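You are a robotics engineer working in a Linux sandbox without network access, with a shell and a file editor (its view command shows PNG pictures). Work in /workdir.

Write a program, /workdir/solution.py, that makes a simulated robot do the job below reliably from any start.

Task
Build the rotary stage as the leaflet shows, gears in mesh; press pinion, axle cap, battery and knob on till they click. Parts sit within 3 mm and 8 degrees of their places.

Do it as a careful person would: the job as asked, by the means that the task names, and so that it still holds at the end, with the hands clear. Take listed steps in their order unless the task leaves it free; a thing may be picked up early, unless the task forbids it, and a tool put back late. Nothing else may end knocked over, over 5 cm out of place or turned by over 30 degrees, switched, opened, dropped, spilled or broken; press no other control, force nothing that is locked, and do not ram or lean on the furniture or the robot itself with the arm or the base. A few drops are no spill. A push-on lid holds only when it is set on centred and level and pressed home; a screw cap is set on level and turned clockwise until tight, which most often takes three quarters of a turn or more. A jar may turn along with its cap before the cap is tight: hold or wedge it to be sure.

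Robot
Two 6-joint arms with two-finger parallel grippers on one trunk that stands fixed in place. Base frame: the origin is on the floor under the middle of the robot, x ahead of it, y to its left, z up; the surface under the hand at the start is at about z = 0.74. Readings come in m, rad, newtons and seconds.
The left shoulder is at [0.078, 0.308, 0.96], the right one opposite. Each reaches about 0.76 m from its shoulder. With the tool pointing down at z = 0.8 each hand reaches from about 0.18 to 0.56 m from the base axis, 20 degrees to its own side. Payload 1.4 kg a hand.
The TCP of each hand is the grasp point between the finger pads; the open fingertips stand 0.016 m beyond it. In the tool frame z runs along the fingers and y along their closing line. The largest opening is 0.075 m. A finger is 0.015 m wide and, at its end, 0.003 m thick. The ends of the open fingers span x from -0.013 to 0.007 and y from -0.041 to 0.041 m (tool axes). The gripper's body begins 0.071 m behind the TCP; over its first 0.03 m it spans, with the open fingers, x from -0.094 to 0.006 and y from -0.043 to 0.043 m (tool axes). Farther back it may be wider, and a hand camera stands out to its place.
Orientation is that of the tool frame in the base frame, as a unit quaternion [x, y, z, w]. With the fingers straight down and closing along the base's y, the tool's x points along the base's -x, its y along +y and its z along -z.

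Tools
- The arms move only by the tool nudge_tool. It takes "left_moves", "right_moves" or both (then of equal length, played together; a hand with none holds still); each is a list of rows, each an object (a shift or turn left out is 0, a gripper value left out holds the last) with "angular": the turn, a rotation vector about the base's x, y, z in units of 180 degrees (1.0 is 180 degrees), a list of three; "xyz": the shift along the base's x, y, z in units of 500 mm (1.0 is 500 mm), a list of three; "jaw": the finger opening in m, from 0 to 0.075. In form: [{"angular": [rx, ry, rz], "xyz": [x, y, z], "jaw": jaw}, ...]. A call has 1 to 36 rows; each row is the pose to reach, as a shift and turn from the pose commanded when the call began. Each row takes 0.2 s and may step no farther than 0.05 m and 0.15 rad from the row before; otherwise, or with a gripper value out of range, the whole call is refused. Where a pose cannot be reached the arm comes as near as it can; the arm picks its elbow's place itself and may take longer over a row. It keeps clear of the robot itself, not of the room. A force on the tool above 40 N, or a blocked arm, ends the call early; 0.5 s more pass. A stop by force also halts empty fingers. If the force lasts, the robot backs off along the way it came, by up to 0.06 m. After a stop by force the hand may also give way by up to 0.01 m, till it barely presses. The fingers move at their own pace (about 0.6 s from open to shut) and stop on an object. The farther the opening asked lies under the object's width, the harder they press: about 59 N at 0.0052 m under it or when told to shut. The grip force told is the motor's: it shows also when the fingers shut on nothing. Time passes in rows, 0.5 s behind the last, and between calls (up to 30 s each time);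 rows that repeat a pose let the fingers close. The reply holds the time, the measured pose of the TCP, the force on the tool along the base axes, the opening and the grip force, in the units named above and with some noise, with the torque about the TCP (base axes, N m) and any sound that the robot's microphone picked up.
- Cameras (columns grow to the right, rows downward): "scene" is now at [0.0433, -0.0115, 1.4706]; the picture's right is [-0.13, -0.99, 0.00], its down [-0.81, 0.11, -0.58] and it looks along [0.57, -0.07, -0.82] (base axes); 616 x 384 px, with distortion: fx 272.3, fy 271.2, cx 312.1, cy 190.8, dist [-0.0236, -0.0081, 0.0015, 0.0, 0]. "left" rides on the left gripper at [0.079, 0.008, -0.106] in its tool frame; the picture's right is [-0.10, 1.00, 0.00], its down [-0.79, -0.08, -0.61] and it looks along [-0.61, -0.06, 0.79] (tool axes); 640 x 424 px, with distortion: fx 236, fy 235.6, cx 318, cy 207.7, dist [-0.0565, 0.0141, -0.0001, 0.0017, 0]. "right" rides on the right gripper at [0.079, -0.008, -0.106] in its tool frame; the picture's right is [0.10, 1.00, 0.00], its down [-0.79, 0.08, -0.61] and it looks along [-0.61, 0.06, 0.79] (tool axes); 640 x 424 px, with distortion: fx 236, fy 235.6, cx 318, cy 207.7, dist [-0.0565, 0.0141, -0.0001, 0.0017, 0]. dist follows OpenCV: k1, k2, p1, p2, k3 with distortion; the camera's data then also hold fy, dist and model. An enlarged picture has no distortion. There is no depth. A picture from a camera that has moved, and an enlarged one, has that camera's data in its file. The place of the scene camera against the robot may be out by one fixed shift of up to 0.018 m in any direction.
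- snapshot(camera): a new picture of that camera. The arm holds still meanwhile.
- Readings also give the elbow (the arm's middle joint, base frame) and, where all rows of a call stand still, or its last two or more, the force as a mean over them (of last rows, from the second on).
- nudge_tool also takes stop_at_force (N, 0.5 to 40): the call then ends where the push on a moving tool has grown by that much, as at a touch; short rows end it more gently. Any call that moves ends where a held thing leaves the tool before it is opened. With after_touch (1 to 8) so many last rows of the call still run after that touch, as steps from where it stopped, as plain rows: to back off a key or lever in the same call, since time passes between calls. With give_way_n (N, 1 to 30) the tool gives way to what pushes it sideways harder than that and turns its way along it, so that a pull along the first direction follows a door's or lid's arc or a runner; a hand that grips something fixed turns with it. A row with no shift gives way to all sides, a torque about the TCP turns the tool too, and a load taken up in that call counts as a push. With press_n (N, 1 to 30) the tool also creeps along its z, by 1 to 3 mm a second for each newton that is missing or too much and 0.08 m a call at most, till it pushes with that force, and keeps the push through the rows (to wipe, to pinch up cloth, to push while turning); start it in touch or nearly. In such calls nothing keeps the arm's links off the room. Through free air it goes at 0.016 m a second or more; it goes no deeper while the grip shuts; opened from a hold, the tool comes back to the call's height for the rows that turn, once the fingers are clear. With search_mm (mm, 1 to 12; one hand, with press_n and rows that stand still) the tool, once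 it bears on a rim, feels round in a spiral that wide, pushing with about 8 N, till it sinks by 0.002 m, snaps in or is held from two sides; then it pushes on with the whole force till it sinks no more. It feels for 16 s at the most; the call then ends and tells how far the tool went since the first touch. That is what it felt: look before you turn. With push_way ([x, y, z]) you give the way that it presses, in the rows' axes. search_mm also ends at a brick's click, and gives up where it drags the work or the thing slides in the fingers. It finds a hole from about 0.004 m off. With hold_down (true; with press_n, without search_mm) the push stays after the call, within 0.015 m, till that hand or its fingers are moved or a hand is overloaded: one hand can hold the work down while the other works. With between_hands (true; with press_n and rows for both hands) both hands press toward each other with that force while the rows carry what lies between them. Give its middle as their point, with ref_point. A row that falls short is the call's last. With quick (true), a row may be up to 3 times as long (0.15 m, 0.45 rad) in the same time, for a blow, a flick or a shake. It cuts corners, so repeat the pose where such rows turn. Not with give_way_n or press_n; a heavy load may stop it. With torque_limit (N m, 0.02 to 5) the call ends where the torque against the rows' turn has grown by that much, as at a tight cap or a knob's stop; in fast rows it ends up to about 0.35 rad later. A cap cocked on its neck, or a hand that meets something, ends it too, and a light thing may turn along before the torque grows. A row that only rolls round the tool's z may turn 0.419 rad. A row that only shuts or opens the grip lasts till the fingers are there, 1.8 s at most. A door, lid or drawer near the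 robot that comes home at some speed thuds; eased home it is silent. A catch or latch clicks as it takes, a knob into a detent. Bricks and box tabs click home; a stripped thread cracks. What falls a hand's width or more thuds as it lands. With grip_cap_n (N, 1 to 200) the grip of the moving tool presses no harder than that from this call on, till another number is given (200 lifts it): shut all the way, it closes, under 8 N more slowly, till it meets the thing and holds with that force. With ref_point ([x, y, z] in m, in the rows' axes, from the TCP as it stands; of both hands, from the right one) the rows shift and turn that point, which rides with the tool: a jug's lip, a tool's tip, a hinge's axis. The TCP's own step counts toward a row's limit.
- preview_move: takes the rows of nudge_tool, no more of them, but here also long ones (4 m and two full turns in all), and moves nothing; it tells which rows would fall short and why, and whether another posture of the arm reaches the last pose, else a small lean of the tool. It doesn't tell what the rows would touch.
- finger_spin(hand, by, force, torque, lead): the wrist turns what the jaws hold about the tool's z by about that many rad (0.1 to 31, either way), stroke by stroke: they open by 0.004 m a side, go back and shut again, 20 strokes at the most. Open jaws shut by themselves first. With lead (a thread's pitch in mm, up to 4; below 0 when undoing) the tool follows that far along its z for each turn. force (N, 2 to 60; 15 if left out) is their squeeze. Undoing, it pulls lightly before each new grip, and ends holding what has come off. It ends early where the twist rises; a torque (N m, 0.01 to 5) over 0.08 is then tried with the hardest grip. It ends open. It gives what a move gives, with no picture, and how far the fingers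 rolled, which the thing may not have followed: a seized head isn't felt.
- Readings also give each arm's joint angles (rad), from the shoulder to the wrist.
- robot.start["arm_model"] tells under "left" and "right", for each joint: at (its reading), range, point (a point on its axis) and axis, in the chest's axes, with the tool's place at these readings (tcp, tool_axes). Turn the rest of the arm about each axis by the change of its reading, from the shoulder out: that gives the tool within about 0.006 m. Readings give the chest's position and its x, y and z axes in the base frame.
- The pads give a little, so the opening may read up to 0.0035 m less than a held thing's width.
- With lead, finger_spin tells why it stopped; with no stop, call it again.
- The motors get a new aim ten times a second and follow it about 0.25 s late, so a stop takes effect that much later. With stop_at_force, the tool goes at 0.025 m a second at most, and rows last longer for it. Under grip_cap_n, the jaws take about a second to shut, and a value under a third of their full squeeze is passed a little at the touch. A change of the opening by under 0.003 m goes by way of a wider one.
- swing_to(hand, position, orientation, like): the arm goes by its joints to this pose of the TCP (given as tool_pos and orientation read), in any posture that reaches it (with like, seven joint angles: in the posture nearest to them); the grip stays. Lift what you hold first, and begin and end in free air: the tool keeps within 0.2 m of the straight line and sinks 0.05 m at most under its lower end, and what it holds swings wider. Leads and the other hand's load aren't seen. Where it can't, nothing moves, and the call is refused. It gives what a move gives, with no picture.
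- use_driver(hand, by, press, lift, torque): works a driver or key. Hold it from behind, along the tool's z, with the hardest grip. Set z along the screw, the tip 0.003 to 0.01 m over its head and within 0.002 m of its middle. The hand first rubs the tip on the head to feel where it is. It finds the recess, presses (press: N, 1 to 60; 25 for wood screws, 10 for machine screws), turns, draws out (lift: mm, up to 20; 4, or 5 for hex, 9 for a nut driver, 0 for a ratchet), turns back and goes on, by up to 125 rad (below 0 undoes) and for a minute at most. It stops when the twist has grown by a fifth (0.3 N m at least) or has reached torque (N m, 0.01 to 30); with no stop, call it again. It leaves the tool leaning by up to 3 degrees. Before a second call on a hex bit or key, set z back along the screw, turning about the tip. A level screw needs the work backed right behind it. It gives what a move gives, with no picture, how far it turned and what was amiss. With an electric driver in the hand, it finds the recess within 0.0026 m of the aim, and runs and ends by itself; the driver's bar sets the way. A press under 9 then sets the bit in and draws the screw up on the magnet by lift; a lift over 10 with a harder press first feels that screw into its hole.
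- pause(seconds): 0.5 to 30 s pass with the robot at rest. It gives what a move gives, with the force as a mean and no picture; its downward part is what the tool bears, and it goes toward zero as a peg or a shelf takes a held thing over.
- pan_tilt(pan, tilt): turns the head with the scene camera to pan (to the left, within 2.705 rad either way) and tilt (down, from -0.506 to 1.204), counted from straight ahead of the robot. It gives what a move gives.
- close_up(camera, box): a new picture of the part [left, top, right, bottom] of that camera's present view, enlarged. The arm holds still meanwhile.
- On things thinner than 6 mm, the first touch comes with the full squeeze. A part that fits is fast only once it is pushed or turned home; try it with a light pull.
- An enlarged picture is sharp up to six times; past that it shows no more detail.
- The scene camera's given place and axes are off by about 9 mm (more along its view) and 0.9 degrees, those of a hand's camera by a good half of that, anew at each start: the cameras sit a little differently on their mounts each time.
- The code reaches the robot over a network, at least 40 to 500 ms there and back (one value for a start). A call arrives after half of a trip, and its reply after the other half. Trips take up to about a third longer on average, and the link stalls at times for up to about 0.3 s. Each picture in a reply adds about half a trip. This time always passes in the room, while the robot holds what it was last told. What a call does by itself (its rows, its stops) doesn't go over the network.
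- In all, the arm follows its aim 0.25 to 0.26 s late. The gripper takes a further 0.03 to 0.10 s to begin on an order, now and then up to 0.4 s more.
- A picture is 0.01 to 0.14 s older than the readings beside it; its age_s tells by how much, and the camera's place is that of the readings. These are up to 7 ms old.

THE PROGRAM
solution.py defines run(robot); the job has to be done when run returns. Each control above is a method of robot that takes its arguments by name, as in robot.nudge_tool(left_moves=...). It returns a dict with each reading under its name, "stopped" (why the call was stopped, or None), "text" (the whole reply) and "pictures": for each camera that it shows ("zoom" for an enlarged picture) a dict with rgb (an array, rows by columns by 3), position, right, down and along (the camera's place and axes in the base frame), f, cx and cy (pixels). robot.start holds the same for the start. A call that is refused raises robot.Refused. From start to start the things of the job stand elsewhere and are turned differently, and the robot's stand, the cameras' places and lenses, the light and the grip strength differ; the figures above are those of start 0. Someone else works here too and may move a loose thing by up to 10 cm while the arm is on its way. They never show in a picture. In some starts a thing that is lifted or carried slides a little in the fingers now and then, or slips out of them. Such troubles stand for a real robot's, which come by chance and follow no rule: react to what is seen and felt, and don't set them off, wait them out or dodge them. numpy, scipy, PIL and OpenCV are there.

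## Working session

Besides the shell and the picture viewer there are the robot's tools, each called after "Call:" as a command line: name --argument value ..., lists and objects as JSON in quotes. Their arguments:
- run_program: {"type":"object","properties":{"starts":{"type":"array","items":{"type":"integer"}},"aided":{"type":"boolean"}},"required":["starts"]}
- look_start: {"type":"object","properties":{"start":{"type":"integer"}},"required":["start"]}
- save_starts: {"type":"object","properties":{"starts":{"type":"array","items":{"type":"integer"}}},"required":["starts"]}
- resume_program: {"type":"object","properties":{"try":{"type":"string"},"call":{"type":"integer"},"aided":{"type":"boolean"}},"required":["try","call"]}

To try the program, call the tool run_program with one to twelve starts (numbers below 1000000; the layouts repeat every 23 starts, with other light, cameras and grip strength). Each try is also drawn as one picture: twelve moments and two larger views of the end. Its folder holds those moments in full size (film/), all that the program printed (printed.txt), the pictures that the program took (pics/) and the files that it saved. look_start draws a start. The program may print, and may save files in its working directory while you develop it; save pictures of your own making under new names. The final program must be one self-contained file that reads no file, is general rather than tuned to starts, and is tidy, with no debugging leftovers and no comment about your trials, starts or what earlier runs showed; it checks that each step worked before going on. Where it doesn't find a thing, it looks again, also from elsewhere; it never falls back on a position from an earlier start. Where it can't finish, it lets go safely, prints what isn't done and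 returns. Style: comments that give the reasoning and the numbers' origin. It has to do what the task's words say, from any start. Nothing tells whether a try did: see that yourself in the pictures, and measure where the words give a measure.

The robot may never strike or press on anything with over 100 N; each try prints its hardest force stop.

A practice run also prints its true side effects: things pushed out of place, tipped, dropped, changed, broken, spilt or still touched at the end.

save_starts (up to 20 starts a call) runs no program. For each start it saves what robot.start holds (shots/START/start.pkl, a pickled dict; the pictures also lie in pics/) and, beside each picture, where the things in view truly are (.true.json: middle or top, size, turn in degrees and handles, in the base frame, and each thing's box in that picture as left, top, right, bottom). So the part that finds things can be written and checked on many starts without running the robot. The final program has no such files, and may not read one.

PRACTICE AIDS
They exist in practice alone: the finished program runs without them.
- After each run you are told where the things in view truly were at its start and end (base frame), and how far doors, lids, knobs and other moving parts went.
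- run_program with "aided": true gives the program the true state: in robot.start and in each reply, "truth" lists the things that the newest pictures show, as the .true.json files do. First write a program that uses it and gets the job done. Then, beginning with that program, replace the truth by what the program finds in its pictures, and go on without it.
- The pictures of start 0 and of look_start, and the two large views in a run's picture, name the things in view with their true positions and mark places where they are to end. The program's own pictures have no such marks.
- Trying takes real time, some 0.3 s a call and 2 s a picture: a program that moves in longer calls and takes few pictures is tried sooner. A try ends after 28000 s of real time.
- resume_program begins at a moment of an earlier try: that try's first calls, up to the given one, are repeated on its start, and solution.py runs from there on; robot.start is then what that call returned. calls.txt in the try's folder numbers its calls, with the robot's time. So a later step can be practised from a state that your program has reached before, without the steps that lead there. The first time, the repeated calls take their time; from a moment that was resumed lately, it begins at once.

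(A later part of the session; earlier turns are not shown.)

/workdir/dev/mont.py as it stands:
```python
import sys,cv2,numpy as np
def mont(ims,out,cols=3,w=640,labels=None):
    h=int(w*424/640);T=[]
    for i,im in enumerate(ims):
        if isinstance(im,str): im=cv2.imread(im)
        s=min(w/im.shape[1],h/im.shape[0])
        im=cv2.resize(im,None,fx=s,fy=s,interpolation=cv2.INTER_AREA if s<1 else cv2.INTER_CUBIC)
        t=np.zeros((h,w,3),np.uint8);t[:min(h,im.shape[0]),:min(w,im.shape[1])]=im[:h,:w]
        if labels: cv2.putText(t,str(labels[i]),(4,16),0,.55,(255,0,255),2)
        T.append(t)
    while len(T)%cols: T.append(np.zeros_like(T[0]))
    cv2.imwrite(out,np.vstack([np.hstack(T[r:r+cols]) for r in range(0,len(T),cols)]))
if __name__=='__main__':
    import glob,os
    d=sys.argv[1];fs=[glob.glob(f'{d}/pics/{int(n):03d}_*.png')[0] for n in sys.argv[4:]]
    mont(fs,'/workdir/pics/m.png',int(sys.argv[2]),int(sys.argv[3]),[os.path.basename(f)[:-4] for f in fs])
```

```bash
cd /workdir; cat src/g_task.py; cat dev/tail0.py dev/show.py dev/common.py
```

```text
# ---------------------------------------------------------------- the job

HIGHEST_THING = 58.0  # the platter's top on the finished stage
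SQUEEZE = 8.0  # asking for this much under a part's width gives the full grip
TRIES = 7

# Large parts are sought first, so that small ones of the same colour aren't seen in them.
SEARCH_ORDER = ("platter", "gear", "battery", "idler", "pinion", "post", "post", "post", "knob", "bush", "cap", "motor")
MATES = {"idler": "pinion", "gear": "idler"}


def raised(frame, by):
    return pose(UP * by) @ frame


class Job:
    def __init__(self, robot):
        self.link = Link(robot)
        self.head, self.hands = Head(self.link), [Hand(self.link, side) for side in SHOULDERS]
        self.parts, self.taught, self.parked, self.robot_frame = [], set(), set(), None

    def things(self, but=None):
        return [(part.kind.solids, part.frame) for part in self.parts if part is not but]

    def loose(self, name):
        return [part for part in self.parts if part.kind.name == name and not part.seated]

    # Getting about

    def cruise(self, hand, goal):
        """A height of the TCP at which camera and load pass 20 mm over everything, at either end."""
        points = gripper_points(40)
        if hand.part:
            points = np.vstack([points, carry(hand.held, hand.part.kind.corners - 9 * UP)])
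        return HIGHEST_THING + 20 - min((points @ tool[2, :3]).min() for tool in (hand.tool, goal))

    def travel(self, hand, goal, jaw=None):
        for other in self.hands:
            if other is not hand:
                self.park(other)
        self.parked.discard(hand)
        hand.travel(goal, self.cruise(hand, goal), jaw)

    def park(self, hand):
        """Swings a hand out to its own side, high up, out of the other's way and the head's view."""
        if hand not in self.parked:
            outward = 55 if hand.side == "left" else -55
            goal = hand.shoulder @ pose(290 * toward(outward) + 40 * UP, tool_turn(outward, 10))
            hand.travel(goal, self.cruise(hand, goal))
            self.parked.add(hand)

    def teach(self, hand):
        """Shows a hand the base from three postures, from which it learns how its joints are off."""
        bearing = heading(-hand.shoulder[:3, 3])
        for roll, tilt, height in ((0, 15, 170), (45, 30, 130), (-45, 0, 130)):
            goal = pose(UP * height + 30 * toward(bearing), tool_turn(bearing + roll, tilt))
            while hand.angles_for(goal)[2] < 35:
                goal = pose(-10 * toward(bearing)) @ goal
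            self.travel(hand, goal, jaw=75)
            if not roll:
                hand.find_fingers()
            hand.find_base(hand.look([(*xy, 0) for xy in oblong(200, 200)], 25), self.things(), np.zeros(3))
        note(hand.side, "taught", hand.state[:18], "mount", hand.mount[:3, 3] - hand.given_mount[:3, 3])  #DBG
        self.taught.add(hand)

    # Finding

    def survey(self):
        """Finds the base and every loose part anew, since someone may have moved them."""
        for hand in self.hands:
            self.park(hand)
        self.parts = [part for part in self.parts if part.seated]
        self.head.find_base(self.things())
        if self.robot_frame is None or np.linalg.norm(self.head.robot_frame[:2, 3] - self.robot_frame[:2, 3]) > 25:
            self.robot_frame, self.taught = self.head.robot_frame, set()
            for hand in self.hands:
                hand.stand(self.robot_frame)
        self.search(self.head.tiles())

    def search(self, views):
        """Seeks in the views all parts that are not yet known."""
        paints, wanted = [Paints(view) for view in views], list(SEARCH_ORDER)
        for part in self.parts:
            wanted.remove(part.kind.name)
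        for name in wanted:
            frame = spot(KINDS[name], paints, self.things())
            if frame is not None:
                self.parts.append(Part(KINDS[name], frame))
            else:  #DBG
                note("  not found:", name)  #DBG
        survey_note(self)  #DBG

    def locate(self, hand, part, reach):
        """Finds a part anew with the hand's camera, within reach (mm) of where it was thought to be."""
        kind = part.kind
        view = hand.look(part.middle, max(kind.radius, kind.height / 2) + reach + 4)
        others = view.blind + around(view, [(BASE, np.eye(4)), *self.things(part)], part.middle)
        share, found = fit_part(view, kind, turns_of(kind, part.frame, 36 * (reach > 10)), others, reach, view.height_doubt)
        note("  locate", kind.name, f"{share:.2f}", "moved", found[:3, 3] - part.frame[:3, 3], "yaw", round(heading(found[:3, 0]), 1))  #DBG
        if share < 0.55:
            raise Trouble(f"the {hand.side} camera doesn't show the {kind.name} where it was")
        part.frame = upright(*found[:3, 3], heading(found[:3, 0]))

    # Picking

    def plan(self, part, seat):
        beneath = [(REST, part.frame)] if part.kind.name == "platter" else []
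        planner = Planner(self.hands, part.kind, [(BASE, np.eye(4)), *self.things(part)])
        return planner.first_move(part.frame, seat, beneath)

    def pick(self, part, seat, move):
        """Picks a part up and gives the move that it was gripped for, planned anew from close by."""
        kind, hand = part.kind, None
        for _ in range(3):
            if move.cost >= IMPOSSIBLE:
                raise Trouble(f"no hand can grip the {kind.name}")
            if move.hand is hand:
                break
            hand = move.hand
            if hand not in self.taught:
                self.teach(hand)
            over = hand.within_reach(raised(part.frame @ move.grip, kind.height - min(kind.lows) + 30))
            self.travel(hand, over, move.width + PICK_ROOM + 10)
            self.locate(hand, part, 25)
            move = self.plan(part, seat)
        else:
            raise Trouble(f"neither hand is sure to reach the {kind.name}")
        note(kind.name, hand.side, f"tilt {180 - lean(move.grip):.0f} cost {move.cost:.1f} goal", move.goal[:3, 3], "angles", hand.angles_for(part.frame @ move.grip))  #DBG
        over = raised(part.frame @ move.grip, kind.height - carry(move.grip, TIP)[2] + 6)
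        if np.linalg.norm(spin_of(inverse(hand.tool) @ over)) > 25:
            self.travel(hand, over, move.width + PICK_ROOM)
        else:
            hand.move(raised(over, 12), over, jaw=move.width + PICK_ROOM)
        for attempt in range(4):
            self.locate(hand, part, 7)
            goal = part.frame @ move.grip
            miss = goal[:3, 3] - hand.tool[:3, 3]
            note("  miss", miss, "push", hand.push)  #DBG
            if attempt and np.linalg.norm(miss[:2]) < 1.8 and abs(miss[2]) < 1.2:
                break
            if hand.move(pose(miss * (1, 1, 0)) @ hand.tool, goal, stride=8) or hand.push > 12:
                raise Trouble(f"the fingers met something on their way to the {kind.name}")
        hand.set_jaw(move.width - SQUEEZE)
        hand.part, hand.held, hand.width = part, inverse(hand.tool) @ part.frame, move.width
        hand.held[1, 3] = 0  # the pads have pushed the part to their middle
        note("  gripped", round(hand.opening, 1), hand.told("finger_force"))  #DBG
        hand.check_grip()
        hand.shift(25 * UP, stride=10)
        hand.check_grip()
        return move

    # Fitting

    def sight(self, hand, seat, learn=True):
        """The held part's pose in the base's frame, from one picture of both."""
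        hand.check_grip()
        if hand.part.kind.name == "platter":
            return self.sight_from_head(hand)
        view = hand.look([seat[:3, 3], seat[:3, 3] * (1, 1, 0)], 75)
        hand.follow_load(view)
        return hand.find_base(view, self.things(hand.part), seat[:3, 3], learn) @ hand.held

    def sight_from_head(self, hand):
        """The platter hides the base from the hand that holds it, so the head looks in its place."""
        hand.see_load()
        tool, solids = hand.tool, hand.part.kind.solids
        view = self.head.look((tool @ hand.held)[:3, 3], 110)
        back = inverse(view.camera)
        prior, others = back @ tool @ hand.held, [(ARM_END, back @ tool)]
        weights = doubt((6, 6, 1.5), (0.3, 0.3, 1), back[:3, :3])
        fits = [Fit([view], solids, prior, weights, prior[:3, 3], (3, 2, 1.2), others, begin, 1.0)
                for _, begin in sweep(view, solids, [prior], 10, others, 1.5)]
        note("  head", [(round(fit.share, 2), fit.found, (view.camera @ fit.frame - tool @ hand.held)[:3, 3]) for fit in fits])  #DBG
        if fits and fits[0].share > 0.5 and fits[0].found > 150:
            hand.state[hand.LOCAL][3:] += (view.camera @ fits[0].frame - tool @ hand.held)[:3, 3]
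        return hand.tool @ hand.held

    def in_mesh(self, kind, seat):
        """A gear's seat, turned by as much as its mate stands off the leaflet's turn, the other way."""
        if kind.name not in MATES:
            return seat
        mate = next(part for part in self.parts if part.kind.name == MATES[kind.name])
        off = wrap(heading(mate.frame[:3, 0]) - heading(dict(STEPS)[mate.kind.name][:3, 0]), mate.kind.period)
        note("  mate off", round(off, 1))  #DBG
        return seat @ upright(0, 0, 0, -off * kind.period / mate.kind.period)

    def insert(self, hand, seat):
        """Lines the part up over its seat and lowers it. Tells whether it went all the way."""
        kind = hand.part.kind

        def aim(height):
            return raised(seat, height) @ inverse(hand.held)

        def off(learn=False):
            now = self.sight(hand, seat, learn)
            note("  at", now[:3, 3] - seat[:3, 3], "turn", spin_of(now[:3, :3] @ seat[:3, :3].T), "F", hand.told("ft_force"), "w", round(hand.opening, 1), extra(self.link.reply))  #DBG
            truth_note(self, hand.part, now)  #DBG
            return now[:3, 3] - seat[:3, 3]

        # The arm yields about 1 mm a newton, so aiming 6 mm into the fit can't press hard on a rim.
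        miss = off(learn=True)
        for gap in (9, 3.5, 3.5, 3.5):
            hand.move(aim(kind.entry + gap), stride=8)
            miss = off(learn=hand.push < 4)
            if miss[2] < kind.entry + 7 and np.linalg.norm(miss[:2]) < 1.4:
                break
        hand.move(aim(kind.entry - 6), stride=3)
        miss = off()
        if miss[2] > kind.entry - 2:
            hand.send([hand.reading] * 3, press_n=10, search_mm=4, push_way=[0, 0, -1])
            miss = off()
        for _ in range(2):
            if 1.8 < miss[2] < kind.entry - 2 and np.linalg.norm(miss[:2]) < 3.5:
                hand.shift(-UP * (miss[2] + 4), stride=4, stop_at_force=12)
                miss = off()
        return miss[2] < (4 if kind.clicks else 2.2) and np.linalg.norm(miss[:2]) < 3.5

    def press(self, hand, clicks):
        """Presses down, a few newtons more each time, till there are more clicks than those given."""
        for _ in range(9):
            if self.link.clicks > clicks or hand.push > 30 or hand.shift(-4 * UP, stride=2):
                break
            note("  press", hand.told("ft_force"), extra(self.link.reply))  #DBG
        return self.link.clicks > clicks

    def ease(self, hand):
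        """Takes the push off, so that the arm doesn't spring when the fingers open."""
        for _ in range(5):
            if hand.push < 4:
                break
            hand.shift(UP * hand.push * 0.6)

    def fit(self, move):
        """Fits the part in hand. A gear whose teeth land on its mate's is tried in other turns."""
        hand, part, clicks = move.hand, move.hand.part, self.link.clicks
        kind, goal = part.kind, self.in_mesh(part.kind, move.goal)
        for share in (0, 0.2, -0.2, 0.4, -0.4):
            seat = goal @ upright(0, 0, 0, share * kind.period * (kind.name in MATES))
            over = raised(seat, kind.entry + 22) @ inverse(hand.held)
            if share:
                hand.move(raised(hand.tool, max(5, over[2, 3] - hand.tool[2, 3])), over, stride=8)
            else:
                self.travel(hand, over)
            hand.see_load()
            if self.insert(hand, seat):
                break
        else:
            raise Trouble(f"the {kind.name} doesn't go into its seat")
        if kind.clicks and not self.press(hand, clicks):
            raise Trouble(f"the {kind.name} doesn't click")
        self.ease(hand)
        self.let_go(hand, seat, RELEASE_ROOM)
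        self.inspect(hand, part)
        part.seated = True

    def let_go(self, hand, frame, room):
        part, hand.part = hand.part, None
        part.frame = frame
        hand.set_jaw(hand.width + room)
        hand.shift(UP * (carry(frame, part.kind.corners)[:, 2].max() + 14 - carry(hand.tool, TIP)[2]), stride=10)

    def inspect(self, hand, part):
        """Checks that a part sits down on its seat, and notes how the gears are turned."""
        seat = part.frame
        if part.kind.name == "platter":
            self.park(hand)
            view = self.head.look(seat[:3, 3], 110)
        else:
            view = hand.look([seat[:3, 3], seat[:3, 3] * (1, 1, 0)], 75)
            hand.find_base(view, self.things(), seat[:3, 3])
        back = inverse(view.camera)

        def fit_at_seat(part):
            # The seat holds it sideways, so where the picture shows it tells its height.
            prior, others = back @ part.frame, view.blind + around(view, [(BASE, np.eye(4)), *self.things(part)], part.middle)
            weights = doubt((0.25, 0.25, 6), (0.7, 0.7, 8 if part.kind.period else 0.1), back[:3, :3])
            return max((Fit([view], part.kind.solids, prior, weights, prior[:3, 3], (2.5, 1.5, 0.8), others, back @ begin, 1.0)
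                        for begin in turns_of(part.kind, part.frame, 36 * (part.kind.period < 180))), key=lambda fit: fit.share)

        for other in self.parts:
            if other is part or (other.seated and other.kind.name in MATES.values()):
                fit = fit_at_seat(other)
                found = view.camera @ fit.frame
                note("  inspect", other.kind.name, f"{fit.share:.2f}", fit.found, found[:3, 3] - other.frame[:3, 3], spin_of(found[:3, :3] @ other.frame[:3, :3].T))  #DBG
                truth_note(self, other, other.frame)  #DBG
                if other is part and (fit.share < 0.5 or np.linalg.norm(found[:3, 3] - seat[:3, 3]) > 2.6):
                    raise Trouble(f"the {part.kind.name} doesn't sit on its seat")
                if fit.share > 0.7 and fit.found > 60:
                    other.frame = upright(*other.frame[:3, 3], heading(found[:3, 0]))

    def set_down(self, hand, goal):
        self.travel(hand, raised(goal, 15) @ inverse(hand.held))
        hand.see_load()
        hand.move(raised(goal, 3) @ inverse(hand.held), stride=8)
        for _ in range(6):
            if hand.push > 4 or hand.shift(-2.5 * UP):
                break
        self.let_go(hand, goal, PICK_ROOM)

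    def empty_hands(self):
        """Puts a part that is still held back where it came from, or opens fingers that hold none."""
        for hand in self.hands:
            try:
                if hand.part:
                    hand.check_grip()
                    self.set_down(hand, hand.part.frame)
            except Trouble:
                hand.part = None
                hand.set_jaw(max(hand.opening, hand.width) + RELEASE_ROOM)

    def step(self, name, seat):
        """Brings one part to its seat, by way of a new grip on the table if need be."""
        for _ in range(TRIES):
            try:
                self.survey()
                choices = [(self.plan(part, seat), part) for part in self.loose(name)]
                if not choices:
                    raise Trouble(f"the {name} is not to be seen")
                move, part = min(choices, key=lambda choice: choice[0].cost)
                move = self.pick(part, seat, move)
                if move.goal[2, 3] > TABLE:
                    return self.fit(move)
                self.set_down(move.hand, move.goal)
            except Trouble as trouble:
                print(f"{trouble}; looking again")
                note("TROUBLE", trouble, extra(self.link.reply))  #DBG
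                self.empty_hands()
        raise Trouble(f"gave up on the {name}")


def run(robot):
    robot = spy(robot)  #DBG
    job, done = Job(robot), 0
    try:
        for name, seat in STEPS:
            job.step(name, seat)
            done += 1
    except Trouble as trouble:
        print(f"{trouble}. Not fitted: {', '.join(name for name, _ in STEPS[done:])}")
    else:
        print("The rotary stage is built.")
    for hand in job.hands:
        try:
            job.park(hand)
        except Trouble as trouble:
            print(trouble)


# ---- development only
import pickle, traceback, time
np.set_printoptions(precision=1, suppress=True, linewidth=200)
NAMES={'roller post':'post','brass bush':'bush','gear motor':'motor','yellow idler gear':'idler','blue drive gear':'gear','stage platter':'platter','red pinion':'pinion','axle cap':'cap','stage battery':'battery','speed knob':'knob'}
DEV=dict(n=0,log=[],truth={},notes=open('notes.txt','w'),W=None,reply=None)
def note(*a):
    if a!=('',): print(f"[{DEV['n']}]",*a,file=DEV['notes'],flush=True)
def extra(r):
    keys=('t:','left','right','chest','head pan')
    return ' / '.join(l for l in r['text'].split('\n') if l and not l.startswith(keys) and not l.startswith('truth'))[:260]
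def true_of(name,at):
    c=[t for t in DEV.get('seen',[]) if NAMES.get(t['name'])==name]
    if c and DEV['W'] is not None:
        return min(c,key=lambda t:np.linalg.norm(carry(DEV['W'],1e3*np.array(t['centre']))-at))
def truth_note(job,part,now):
    t=true_of(part.kind.name,now[:3,3])
    if t:
        p=carry(DEV['W'],1e3*np.array(t['centre']));p[2]=1e3*t['foot_top_z'][0]-752+9*(part.kind.name=='platter')
        note('      truth-est',p-now[:3,3],'tilt',t['tilt'],'yaw',round(wrap(t['yaw']+heading(DEV['W'][:3,0])),1))
def survey_note(job):
    now=[(p.kind.name,p.frame) for p in job.parts if not p.seated];old=DEV.get('old')
    for n,f in now:
        if old is None or min([np.linalg.norm(f[:3,3]-g[:3,3]) for m,g in old if m==n],default=99)>8: note('  survey',n,f[:3,3],'yaw',round(heading(f[:3,0])),'lean',round(lean(f)))
    DEV['old']=now;dump()
class Spy:
    def __init__(s,robot): s.robot=robot;s.start=robot.start;s.Refused=robot.Refused;DEV['log'].append(('start',{},s.slim(robot.start)))
    def slim(s,r): return {k:({c:{a:b for a,b in p.items() if a!='rgb'} for c,p in v.items()} if k=='pictures' else v) for k,v in r.items()}
    def __getattr__(s,name):
        def call(**k):
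            r=getattr(s.robot,name)(**k);DEV['n']+=1;DEV['log'].append((name,k,s.slim(r)))
            if r.get('pictures') and 'truth' in r: DEV['seen']=r['truth']
            if r.get('heard') or (r.get('stopped') and 'search_mm' not in k): note('   !!',name,extra(r))
            return r
        return call
def spy(robot):
    for t in robot.start.get('truth',[]):
        if t['name']=='stage base': DEV['W']=inverse(upright(t['centre'][0]*1e3,t['centre'][1]*1e3,752,t['yaw']))
    return Spy(robot)
_fit=Fit.__init__
def _keep(self,views,solids,prior,weights,pivot,reaches,others=(),begin=None,step=1.5):
    _fit(self,views,solids,prior,weights,pivot,reaches,others,begin,step)
    if hasattr(self,'marks'):
        DEV.setdefault('fits',[]).append(dict(n=getattr(views[0],'n',DEV['n']),frame=self.frame,prior=prior,share=self.share,found=self.found,pts=carry(self.frame,self.marks[:,:3]).astype(np.float32),good=self.good,kind=next((k for k,v in SHAPES.items() if v is solids),'base' if solids is BASE else 'other')))
Fit.__init__=_keep
_view=View.__init__
def _v(self,p): _view(self,p);self.n=DEV['n'];DEV.setdefault('views',{})[DEV['n']]=self.__dict__
View.__init__=_v
def dump(): pickle.dump(dict(log=DEV['log'],fits=DEV.get('fits',[]),cams={n:v['camera'] for n,v in DEV.get('views',{}).items()},W=DEV['W']),open('log.pkl','wb'))
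_run=run
def run(robot):
    try: _run(robot)
    except Exception:
        note(traceback.format_exc());print(traceback.format_exc()[-600:])
    dump()
"""show.py RUN cols width n... : pictures of calls with the best fit drawn (green good, red not)"""
from common import *
def load(run):
    d=glob.glob(f'/workdir/runs/{run}*')[0];L=pickle.load(open(d+'/log.pkl','rb'))
    files=[f for f in sorted(glob.glob(d+'/pics/*.png'),key=lambda f:int(os.path.basename(f).split('_')[0])) if '/000_' not in f]
    it=iter(files);FILES[d]={n:[next(it,None) for c in r['pictures']] for n,(name,k,r) in enumerate(L['log']) if n and r.get('pictures')}
    return d,L
FILES={}
def view_of(d,n):
    f=FILES[d][n][0];j=json.load(open(f[:-4]+'.json'));j['rgb']=cv2.imread(f)[...,::-1].copy();return j
def overlay(d,L,n,gamma=.8,scale=2):
    j=view_of(d,n);v=View(j);im=cv2.resize((255*(j['rgb'][...,::-1]/255.)**gamma).astype(np.uint8),None,fx=scale,fy=scale,interpolation=cv2.INTER_CUBIC)
    F=[f for f in L['fits'] if f['n']==n];txt=str(n)
    for kind in {f['kind'] for f in F}:
        f=max([f for f in F if f['kind']==kind],key=lambda f:f['share']);txt+=f" {kind} {f['share']:.2f}"
        for p,g in zip(v.pixels(f['pts']),f['good']): cv2.circle(im,tuple(np.round((p+.5)*scale-.5).astype(int)),2,(0,255,0) if g else (255,0,255),-1)
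    cv2.putText(im,txt,(8,40),0,1.4,(0,0,255),3);return im
if __name__=='__main__':
    d,L=load(sys.argv[1]);mont([overlay(d,L,int(n)) for n in sys.argv[4:]],'/workdir/pics/m.png',int(sys.argv[2]),int(sys.argv[3]))
import sys,glob,pickle,json,os
src=''.join(open(f).read() for f in sorted(glob.glob('/workdir/src/*.py')))
exec(compile(src,'src_all','exec'))
sys.path.insert(0,'/workdir/dev')
from mont import mont
np.set_printoptions(precision=2,suppress=True,linewidth=190)
def draw(view,items,scale=1,others=()):
    im=cv2.resize(view.rgb[...,::-1].astype(np.uint8),None,fx=scale,fy=scale,interpolation=cv2.INTER_CUBIC)
    for solids,frame,col in items:
        e=Edges(view,solids,frame,others,step=.7)
        for p in e.pixels: cv2.circle(im,tuple(np.round((p+.5)*scale-.5).astype(int)),0,col,-1)
    return im
```

```bash
cd /workdir; ls runs/010_start47 runs/010_start47/pics | head -50; wc -l runs/010_*/notes.txt
```

```text
runs/010_start47:
log.pkl
notes.txt
pics
printed.txt
solution.py

runs/010_start47/pics:
000_left.json
000_left.png
000_right.json
000_right.png
000_scene.json
000_scene.png
004_zoom.json
004_zoom.png
005_zoom.json
005_zoom.png
006_zoom.json
006_zoom.png
007_zoom.json
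007_zoom.png
008_zoom.json
008_zoom.png
009_zoom.json
009_zoom.png
013_zoom.json
013_zoom.png
014_zoom.json
014_zoom.png
017_zoom.json
017_zoom.png
019_zoom.json
019_zoom.png
022_zoom.json
022_zoom.png
024_zoom.json
024_zoom.png
026_zoom.json
026_zoom.png
031_zoom.json
031_zoom.png
033_zoom.json
033_zoom.png
034_zoom.json
034_zoom.png
036_zoom.json
036_zoom.png
037_zoom.json
037_zoom.png
   590 runs/010_start47/notes.txt
   476 runs/010_start50/notes.txt
   620 runs/010_start52/notes.txt
   125 runs/010_start54/notes.txt
  1811 total
```

```bash
cd /workdir; awk -F'[][]' '$2>=255 && $2<=350' runs/010_start47/notes.txt | cut -c1-220
```

```text
[261]   locate post 0.92 moved [-1.6  2.8  0.8] yaw 0.0
[261] post left tilt 20 cost 0.1 goal [ 6.1 69.7  0. ] angles [ 32.9  25.  111.2  50.4 -22.  -99. ]
[263]   locate post 0.95 moved [-1.2 -0.3  0.4] yaw -0.0
[263]   miss [ -1.2  -0.3 -34.2] push 1.7
[265]   locate post 0.95 moved [-1.  -0.3 -0.4] yaw -0.0
[265]   miss [-0.8 -0.6 -0.5] push 1.5
[266]   gripped 18.6 56.0
[270]   load 1.00 slid [-0.5 -0.2 -0.4] turn [ 0.1 -1.7  0. ]
[271]   at [ 0.8 -0.2 33.8] turn [ 1.  -1.9 -0.3] F [-2.6  0.6  1.7] w 18.6 
[271]       truth-est [-0.9 -0.6  0.2] tilt 0 yaw 41.0
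[273]   at [-2.2  2.9 19.1] turn [ 0.2 -0.1  0.2] F [-4.7  2.4 -0.3] w 18.6 
[273]       truth-est [ 0.1 -0.6 -0.1] tilt 2 yaw 42.0
[276]   load 0.81 slid [-0.1 -0.  -0.2] turn [ 0.2 -1.  -0. ]
[276]   at [ 0.9 -0.9 12.6] turn [ 0.4 -0.9 -0. ] F [-4.4  2.2  0.5] w 18.6 
[276]       truth-est [ 0.   0.1 -0.6] tilt 2 yaw 42.0
[279]   load 0.68 slid [-4.6 -0.4  4.4] turn [-0.1 -1.3  0. ]
[279]   at [5.5 3.4 1.8] turn [ 1.1 -0.9 -0. ] F [-2.8  1.1  0.1] w 18.6 
[279]       truth-est [-4.6 -3.2  2.2] tilt 3 yaw 42.0
[281]   load 1.00 slid [ 4.7  0.4 -4.6] turn [0.1 1.3 0. ]
[282]   at [-1.7 -1.5 34. ] turn [-0.6  0.8 -0.1] F [-7.2  2.8  0.4] w 18.6 
[282]       truth-est [ 0.6  0.8 -1. ] tilt 4 yaw 42.0
[285]   load 0.86 slid [-0.  -0.  -0.1] turn [ 0.1 -0.4  0. ]
[285]   at [-1.  -2.1 18.8] turn [-0.1  0.2 -0.2] F [-4.1  0.8  1.4] w 18.6 
[285]       truth-est [ 0.9  0.3 -0.8] tilt 4 yaw 42.0
[288]   load 0.80 slid [-0.   0.  -0.1] turn [-0.  -0.3  0. ]
[288]   at [ 0.2  0.8 14.8] turn [ 0.1 -0.  -0.2] F [-5.9  0.9  0.4] w 18.6 
[288]       truth-est [ 0.7  0.5 -0.8] tilt 4 yaw 42.0
[291]   load 0.76 slid [-3.4 -0.1 -2.3] turn [  0.7 -11.9  -0.5]
[291]   at [2.2 2.  7.4] turn [ 7.1 -9.6  0.1] F [-2.6  1.   0.9] w 18.6 
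[291]       truth-est [-1.3 -0.8 -4.4] tilt 4 yaw 42.0
[292]    !! nudge_tool stopped in row 4 (left hand): the force on the tool changed by as much as was asked; the commanded pose now lies on the row's line, as far along as the tool got
[294]   load 0.80 slid [-3.6 -0.5  2.4] turn [ 0.4 -2.4 -0.1]
[294]   at [5.9 4.8 2.8] turn [  8.6 -11.9  -0. ] F [-7.1  2.7  0.5] w 18.6 stopped in row 4 (left hand): the force on the tool changed by as much as was asked; the commanded pose now lies on the row's line, as far along
[294]       truth-est [-5.  -3.5 -2.8] tilt 4 yaw 42.0
[296]   load 0.87 slid [7.  0.6 0.1] turn [-1.  14.9  1.4]
[298]   load 1.00 slid [ 0.1 -0.  -0.2] turn [ 0.1 -0.1 -0. ]
[298]   at [ 1.9  6.9 28.7] turn [-2.9  2.8 -1. ] F [ 2.9 -0.7 -1.1] w 18.6 
[298]       truth-est [ 2.   1.4 -1.7] tilt 7 yaw 42.0
[301]   load 1.00 slid [-0.  -0.   0.1] turn [ 0.1  0.  -0. ]
[301]   at [ 1.2 -2.9 17.2] turn [ 0.5  0.3 -0.1] F [-1.8  1.1 -1.7] w 18.6 
[301]       truth-est [2.7 4.1 3.8] tilt 3 yaw 42.0
[304]   load 0.97 slid [ 0.  0. -0.] turn [ 0. -0.  0.]
[304]   at [ 3.2  5.9 18.3] turn [ 0.6 -0.2  0.1] F [-8.2  2.1 -0.4] w 18.6 
[304]       truth-est [ 0.7  0.4 -1.3] tilt 3 yaw 43.0
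[306]   at [-0.  -1.3 10. ] turn [-0.4  0.   0.2] F [ 7.2 -3.5 -0.1] w 18.6 
[306]       truth-est [-0.1  0.6 -1. ] tilt 4 yaw 43.0
[308]   at [0.7 0.9 7.5] turn [ 0.1 -0.1 -0.1] F [-4.7  2.   0.4] w 18.6 
[308]       truth-est [ 0.2  0.4 -1.5] tilt 3 yaw 42.0
[311]   load 0.67 slid [-6.1 -0.8  5.1] turn [ 0.3 -3.5 -0.1]
[311]   at [ 6.7  5.  -2.3] turn [ 2.4 -3.1 -0.2] F [ 4.5 -1.8  7.9] w 18.6 
[311]       truth-est [-5.8 -3.8  2.3] tilt 3 yaw 42.0
[313]   load 1.00 slid [ 6.1  0.8 -5.4] turn [-0.3  2.8  0.1]
[315]   load 0.97 slid [ 0.  -0.   0.2] turn [-0.   0.5  0. ]
[315]   at [-6.6 -1.9 32.3] turn [-1.6  2.   0.2] F [-2.3  1.1  0.4] w 18.6 
[315]       truth-est [ 1.5  1.2 -1.3] tilt 6 yaw 43.0
[318]   load 0.82 slid [-0.1  0.   0. ] turn [-0.2 -0.3  0. ]
[318]   at [-2.9 -0.9 15.1] turn [0.  0.8 0.1] F [ 4.8 -2.1 -0.9] w 18.6 
[318]       truth-est [ 0.8  0.1 -1.1] tilt 5 yaw 43.0
[321]   load 0.83 slid [ 0.  -0.1 -0. ] turn [ 0.2  0.  -0.1]
[321]   at [ 1.2  1.  15.9] turn [ 0.4 -0.1 -0.1] F [-3.9  1.4 -0.7] w 18.6 
[321]       truth-est [ 0.7  0.3 -0.9] tilt 4 yaw 43.0
[324]   load 0.81 slid [-0. -0. -0.] turn [ 0.1 -0.1 -0. ]
[324]   at [ 0.7 -0.7 12.7] turn [ 0.1 -0.1 -0.1] F [ 4.8 -1.8 -0.1] w 18.6 
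[324]       truth-est [ 0.2 -0.1 -0.7] tilt 4 yaw 42.0
[327]   load 0.72 slid [-0.8 -0.1  0.3] turn [ 0.  -1.1 -0. ]
[327]   at [1.8 1.  6.6] turn [ 1.1 -1.  -0.1] F [-0.6  0.2  1.2] w 18.6 
[327]       truth-est [ 0.1 -0.8 -1.6] tilt 4 yaw 43.0
[330]   load 0.77 slid [-2.3  0.8 -9.5] turn [  0.6 -21.   -0.1]
[330]   at [ 0.6  1.2 10.6] turn [ 14.2 -17.2  -0.4] F [-5.2  2.6  7.5] w 18.6 
[330]       truth-est [  1.3  -1.  -10.6] tilt 4 yaw 43.0
[333]   load 0.99 slid [ 3.2 -0.7  9.2] turn [-0.7 22.3  0.7]
[335]   load 0.99 slid [-0.  -0.   0.1] turn [-0.   0.2  0. ]
[335]   at [ 6.7 10.2 14.6] turn [-2.8  1.9 -0.8] F [ 3.4 -1.3 -0.8] w 18.6 
[335]       truth-est [ 1.2  1.1 -1.6] tilt 7 yaw 42.0
[337]   at [-1.  -8.2 12. ] turn [0.  0.6 0.2] F [-5.9  1.9  3.7] w 18.6 
[337]       truth-est [ 0.9  0.5 -1. ] tilt 5 yaw 43.0
[340]   load 0.94 slid [ 0.  -0.   0.1] turn [ 0.1  0.2 -0. ]
[340]   at [ 1.7  3.3 20.4] turn [-1.5  0.5  0.5] F [-3.1  0.5 -0.7] w 18.6 
[340]       truth-est [ 1.2  0.9 -2.4] tilt 4 yaw 43.0
[343]   load 0.78 slid [ 0.6  0.1 -0.1] turn [-0.2  1.1  0.1]
[343]   at [-0.3 -1.1  9.6] turn [-0.9  1.   0.1] F [ 6.1 -3.2 -0.5] w 18.6 
[343]       truth-est [ 1.2  0.3 -1.6] tilt 3 yaw 43.0
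[346]   load 0.76 slid [-4.  -0.2 -2. ] turn [  0.7 -13.2  -0.2]
[346]   at [3.1 1.9 7.1] turn [  9.  -10.3  -0.5] F [ 4.7 -2.3 -0.7] w 18.6 
[346]       truth-est [-2.2 -1.7 -4.1] tilt 2 yaw 42.0
[346] TROUBLE the post doesn't go into its seat 
[349]   load 0.99 slid [ 3.9  0.2 -0.1] turn [-0.1  7.5  0.1]
```

View /workdir/start0/pics/000_scene.png

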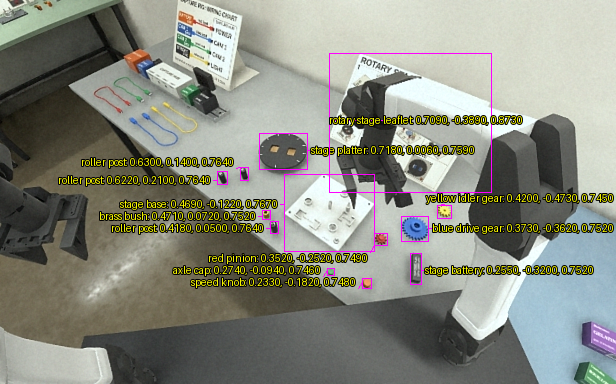

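```bash
cd /workdir/dev; python3 show.py 010_start47 3 600 270 271 278 279 310 311
```

```text
(no output)
```

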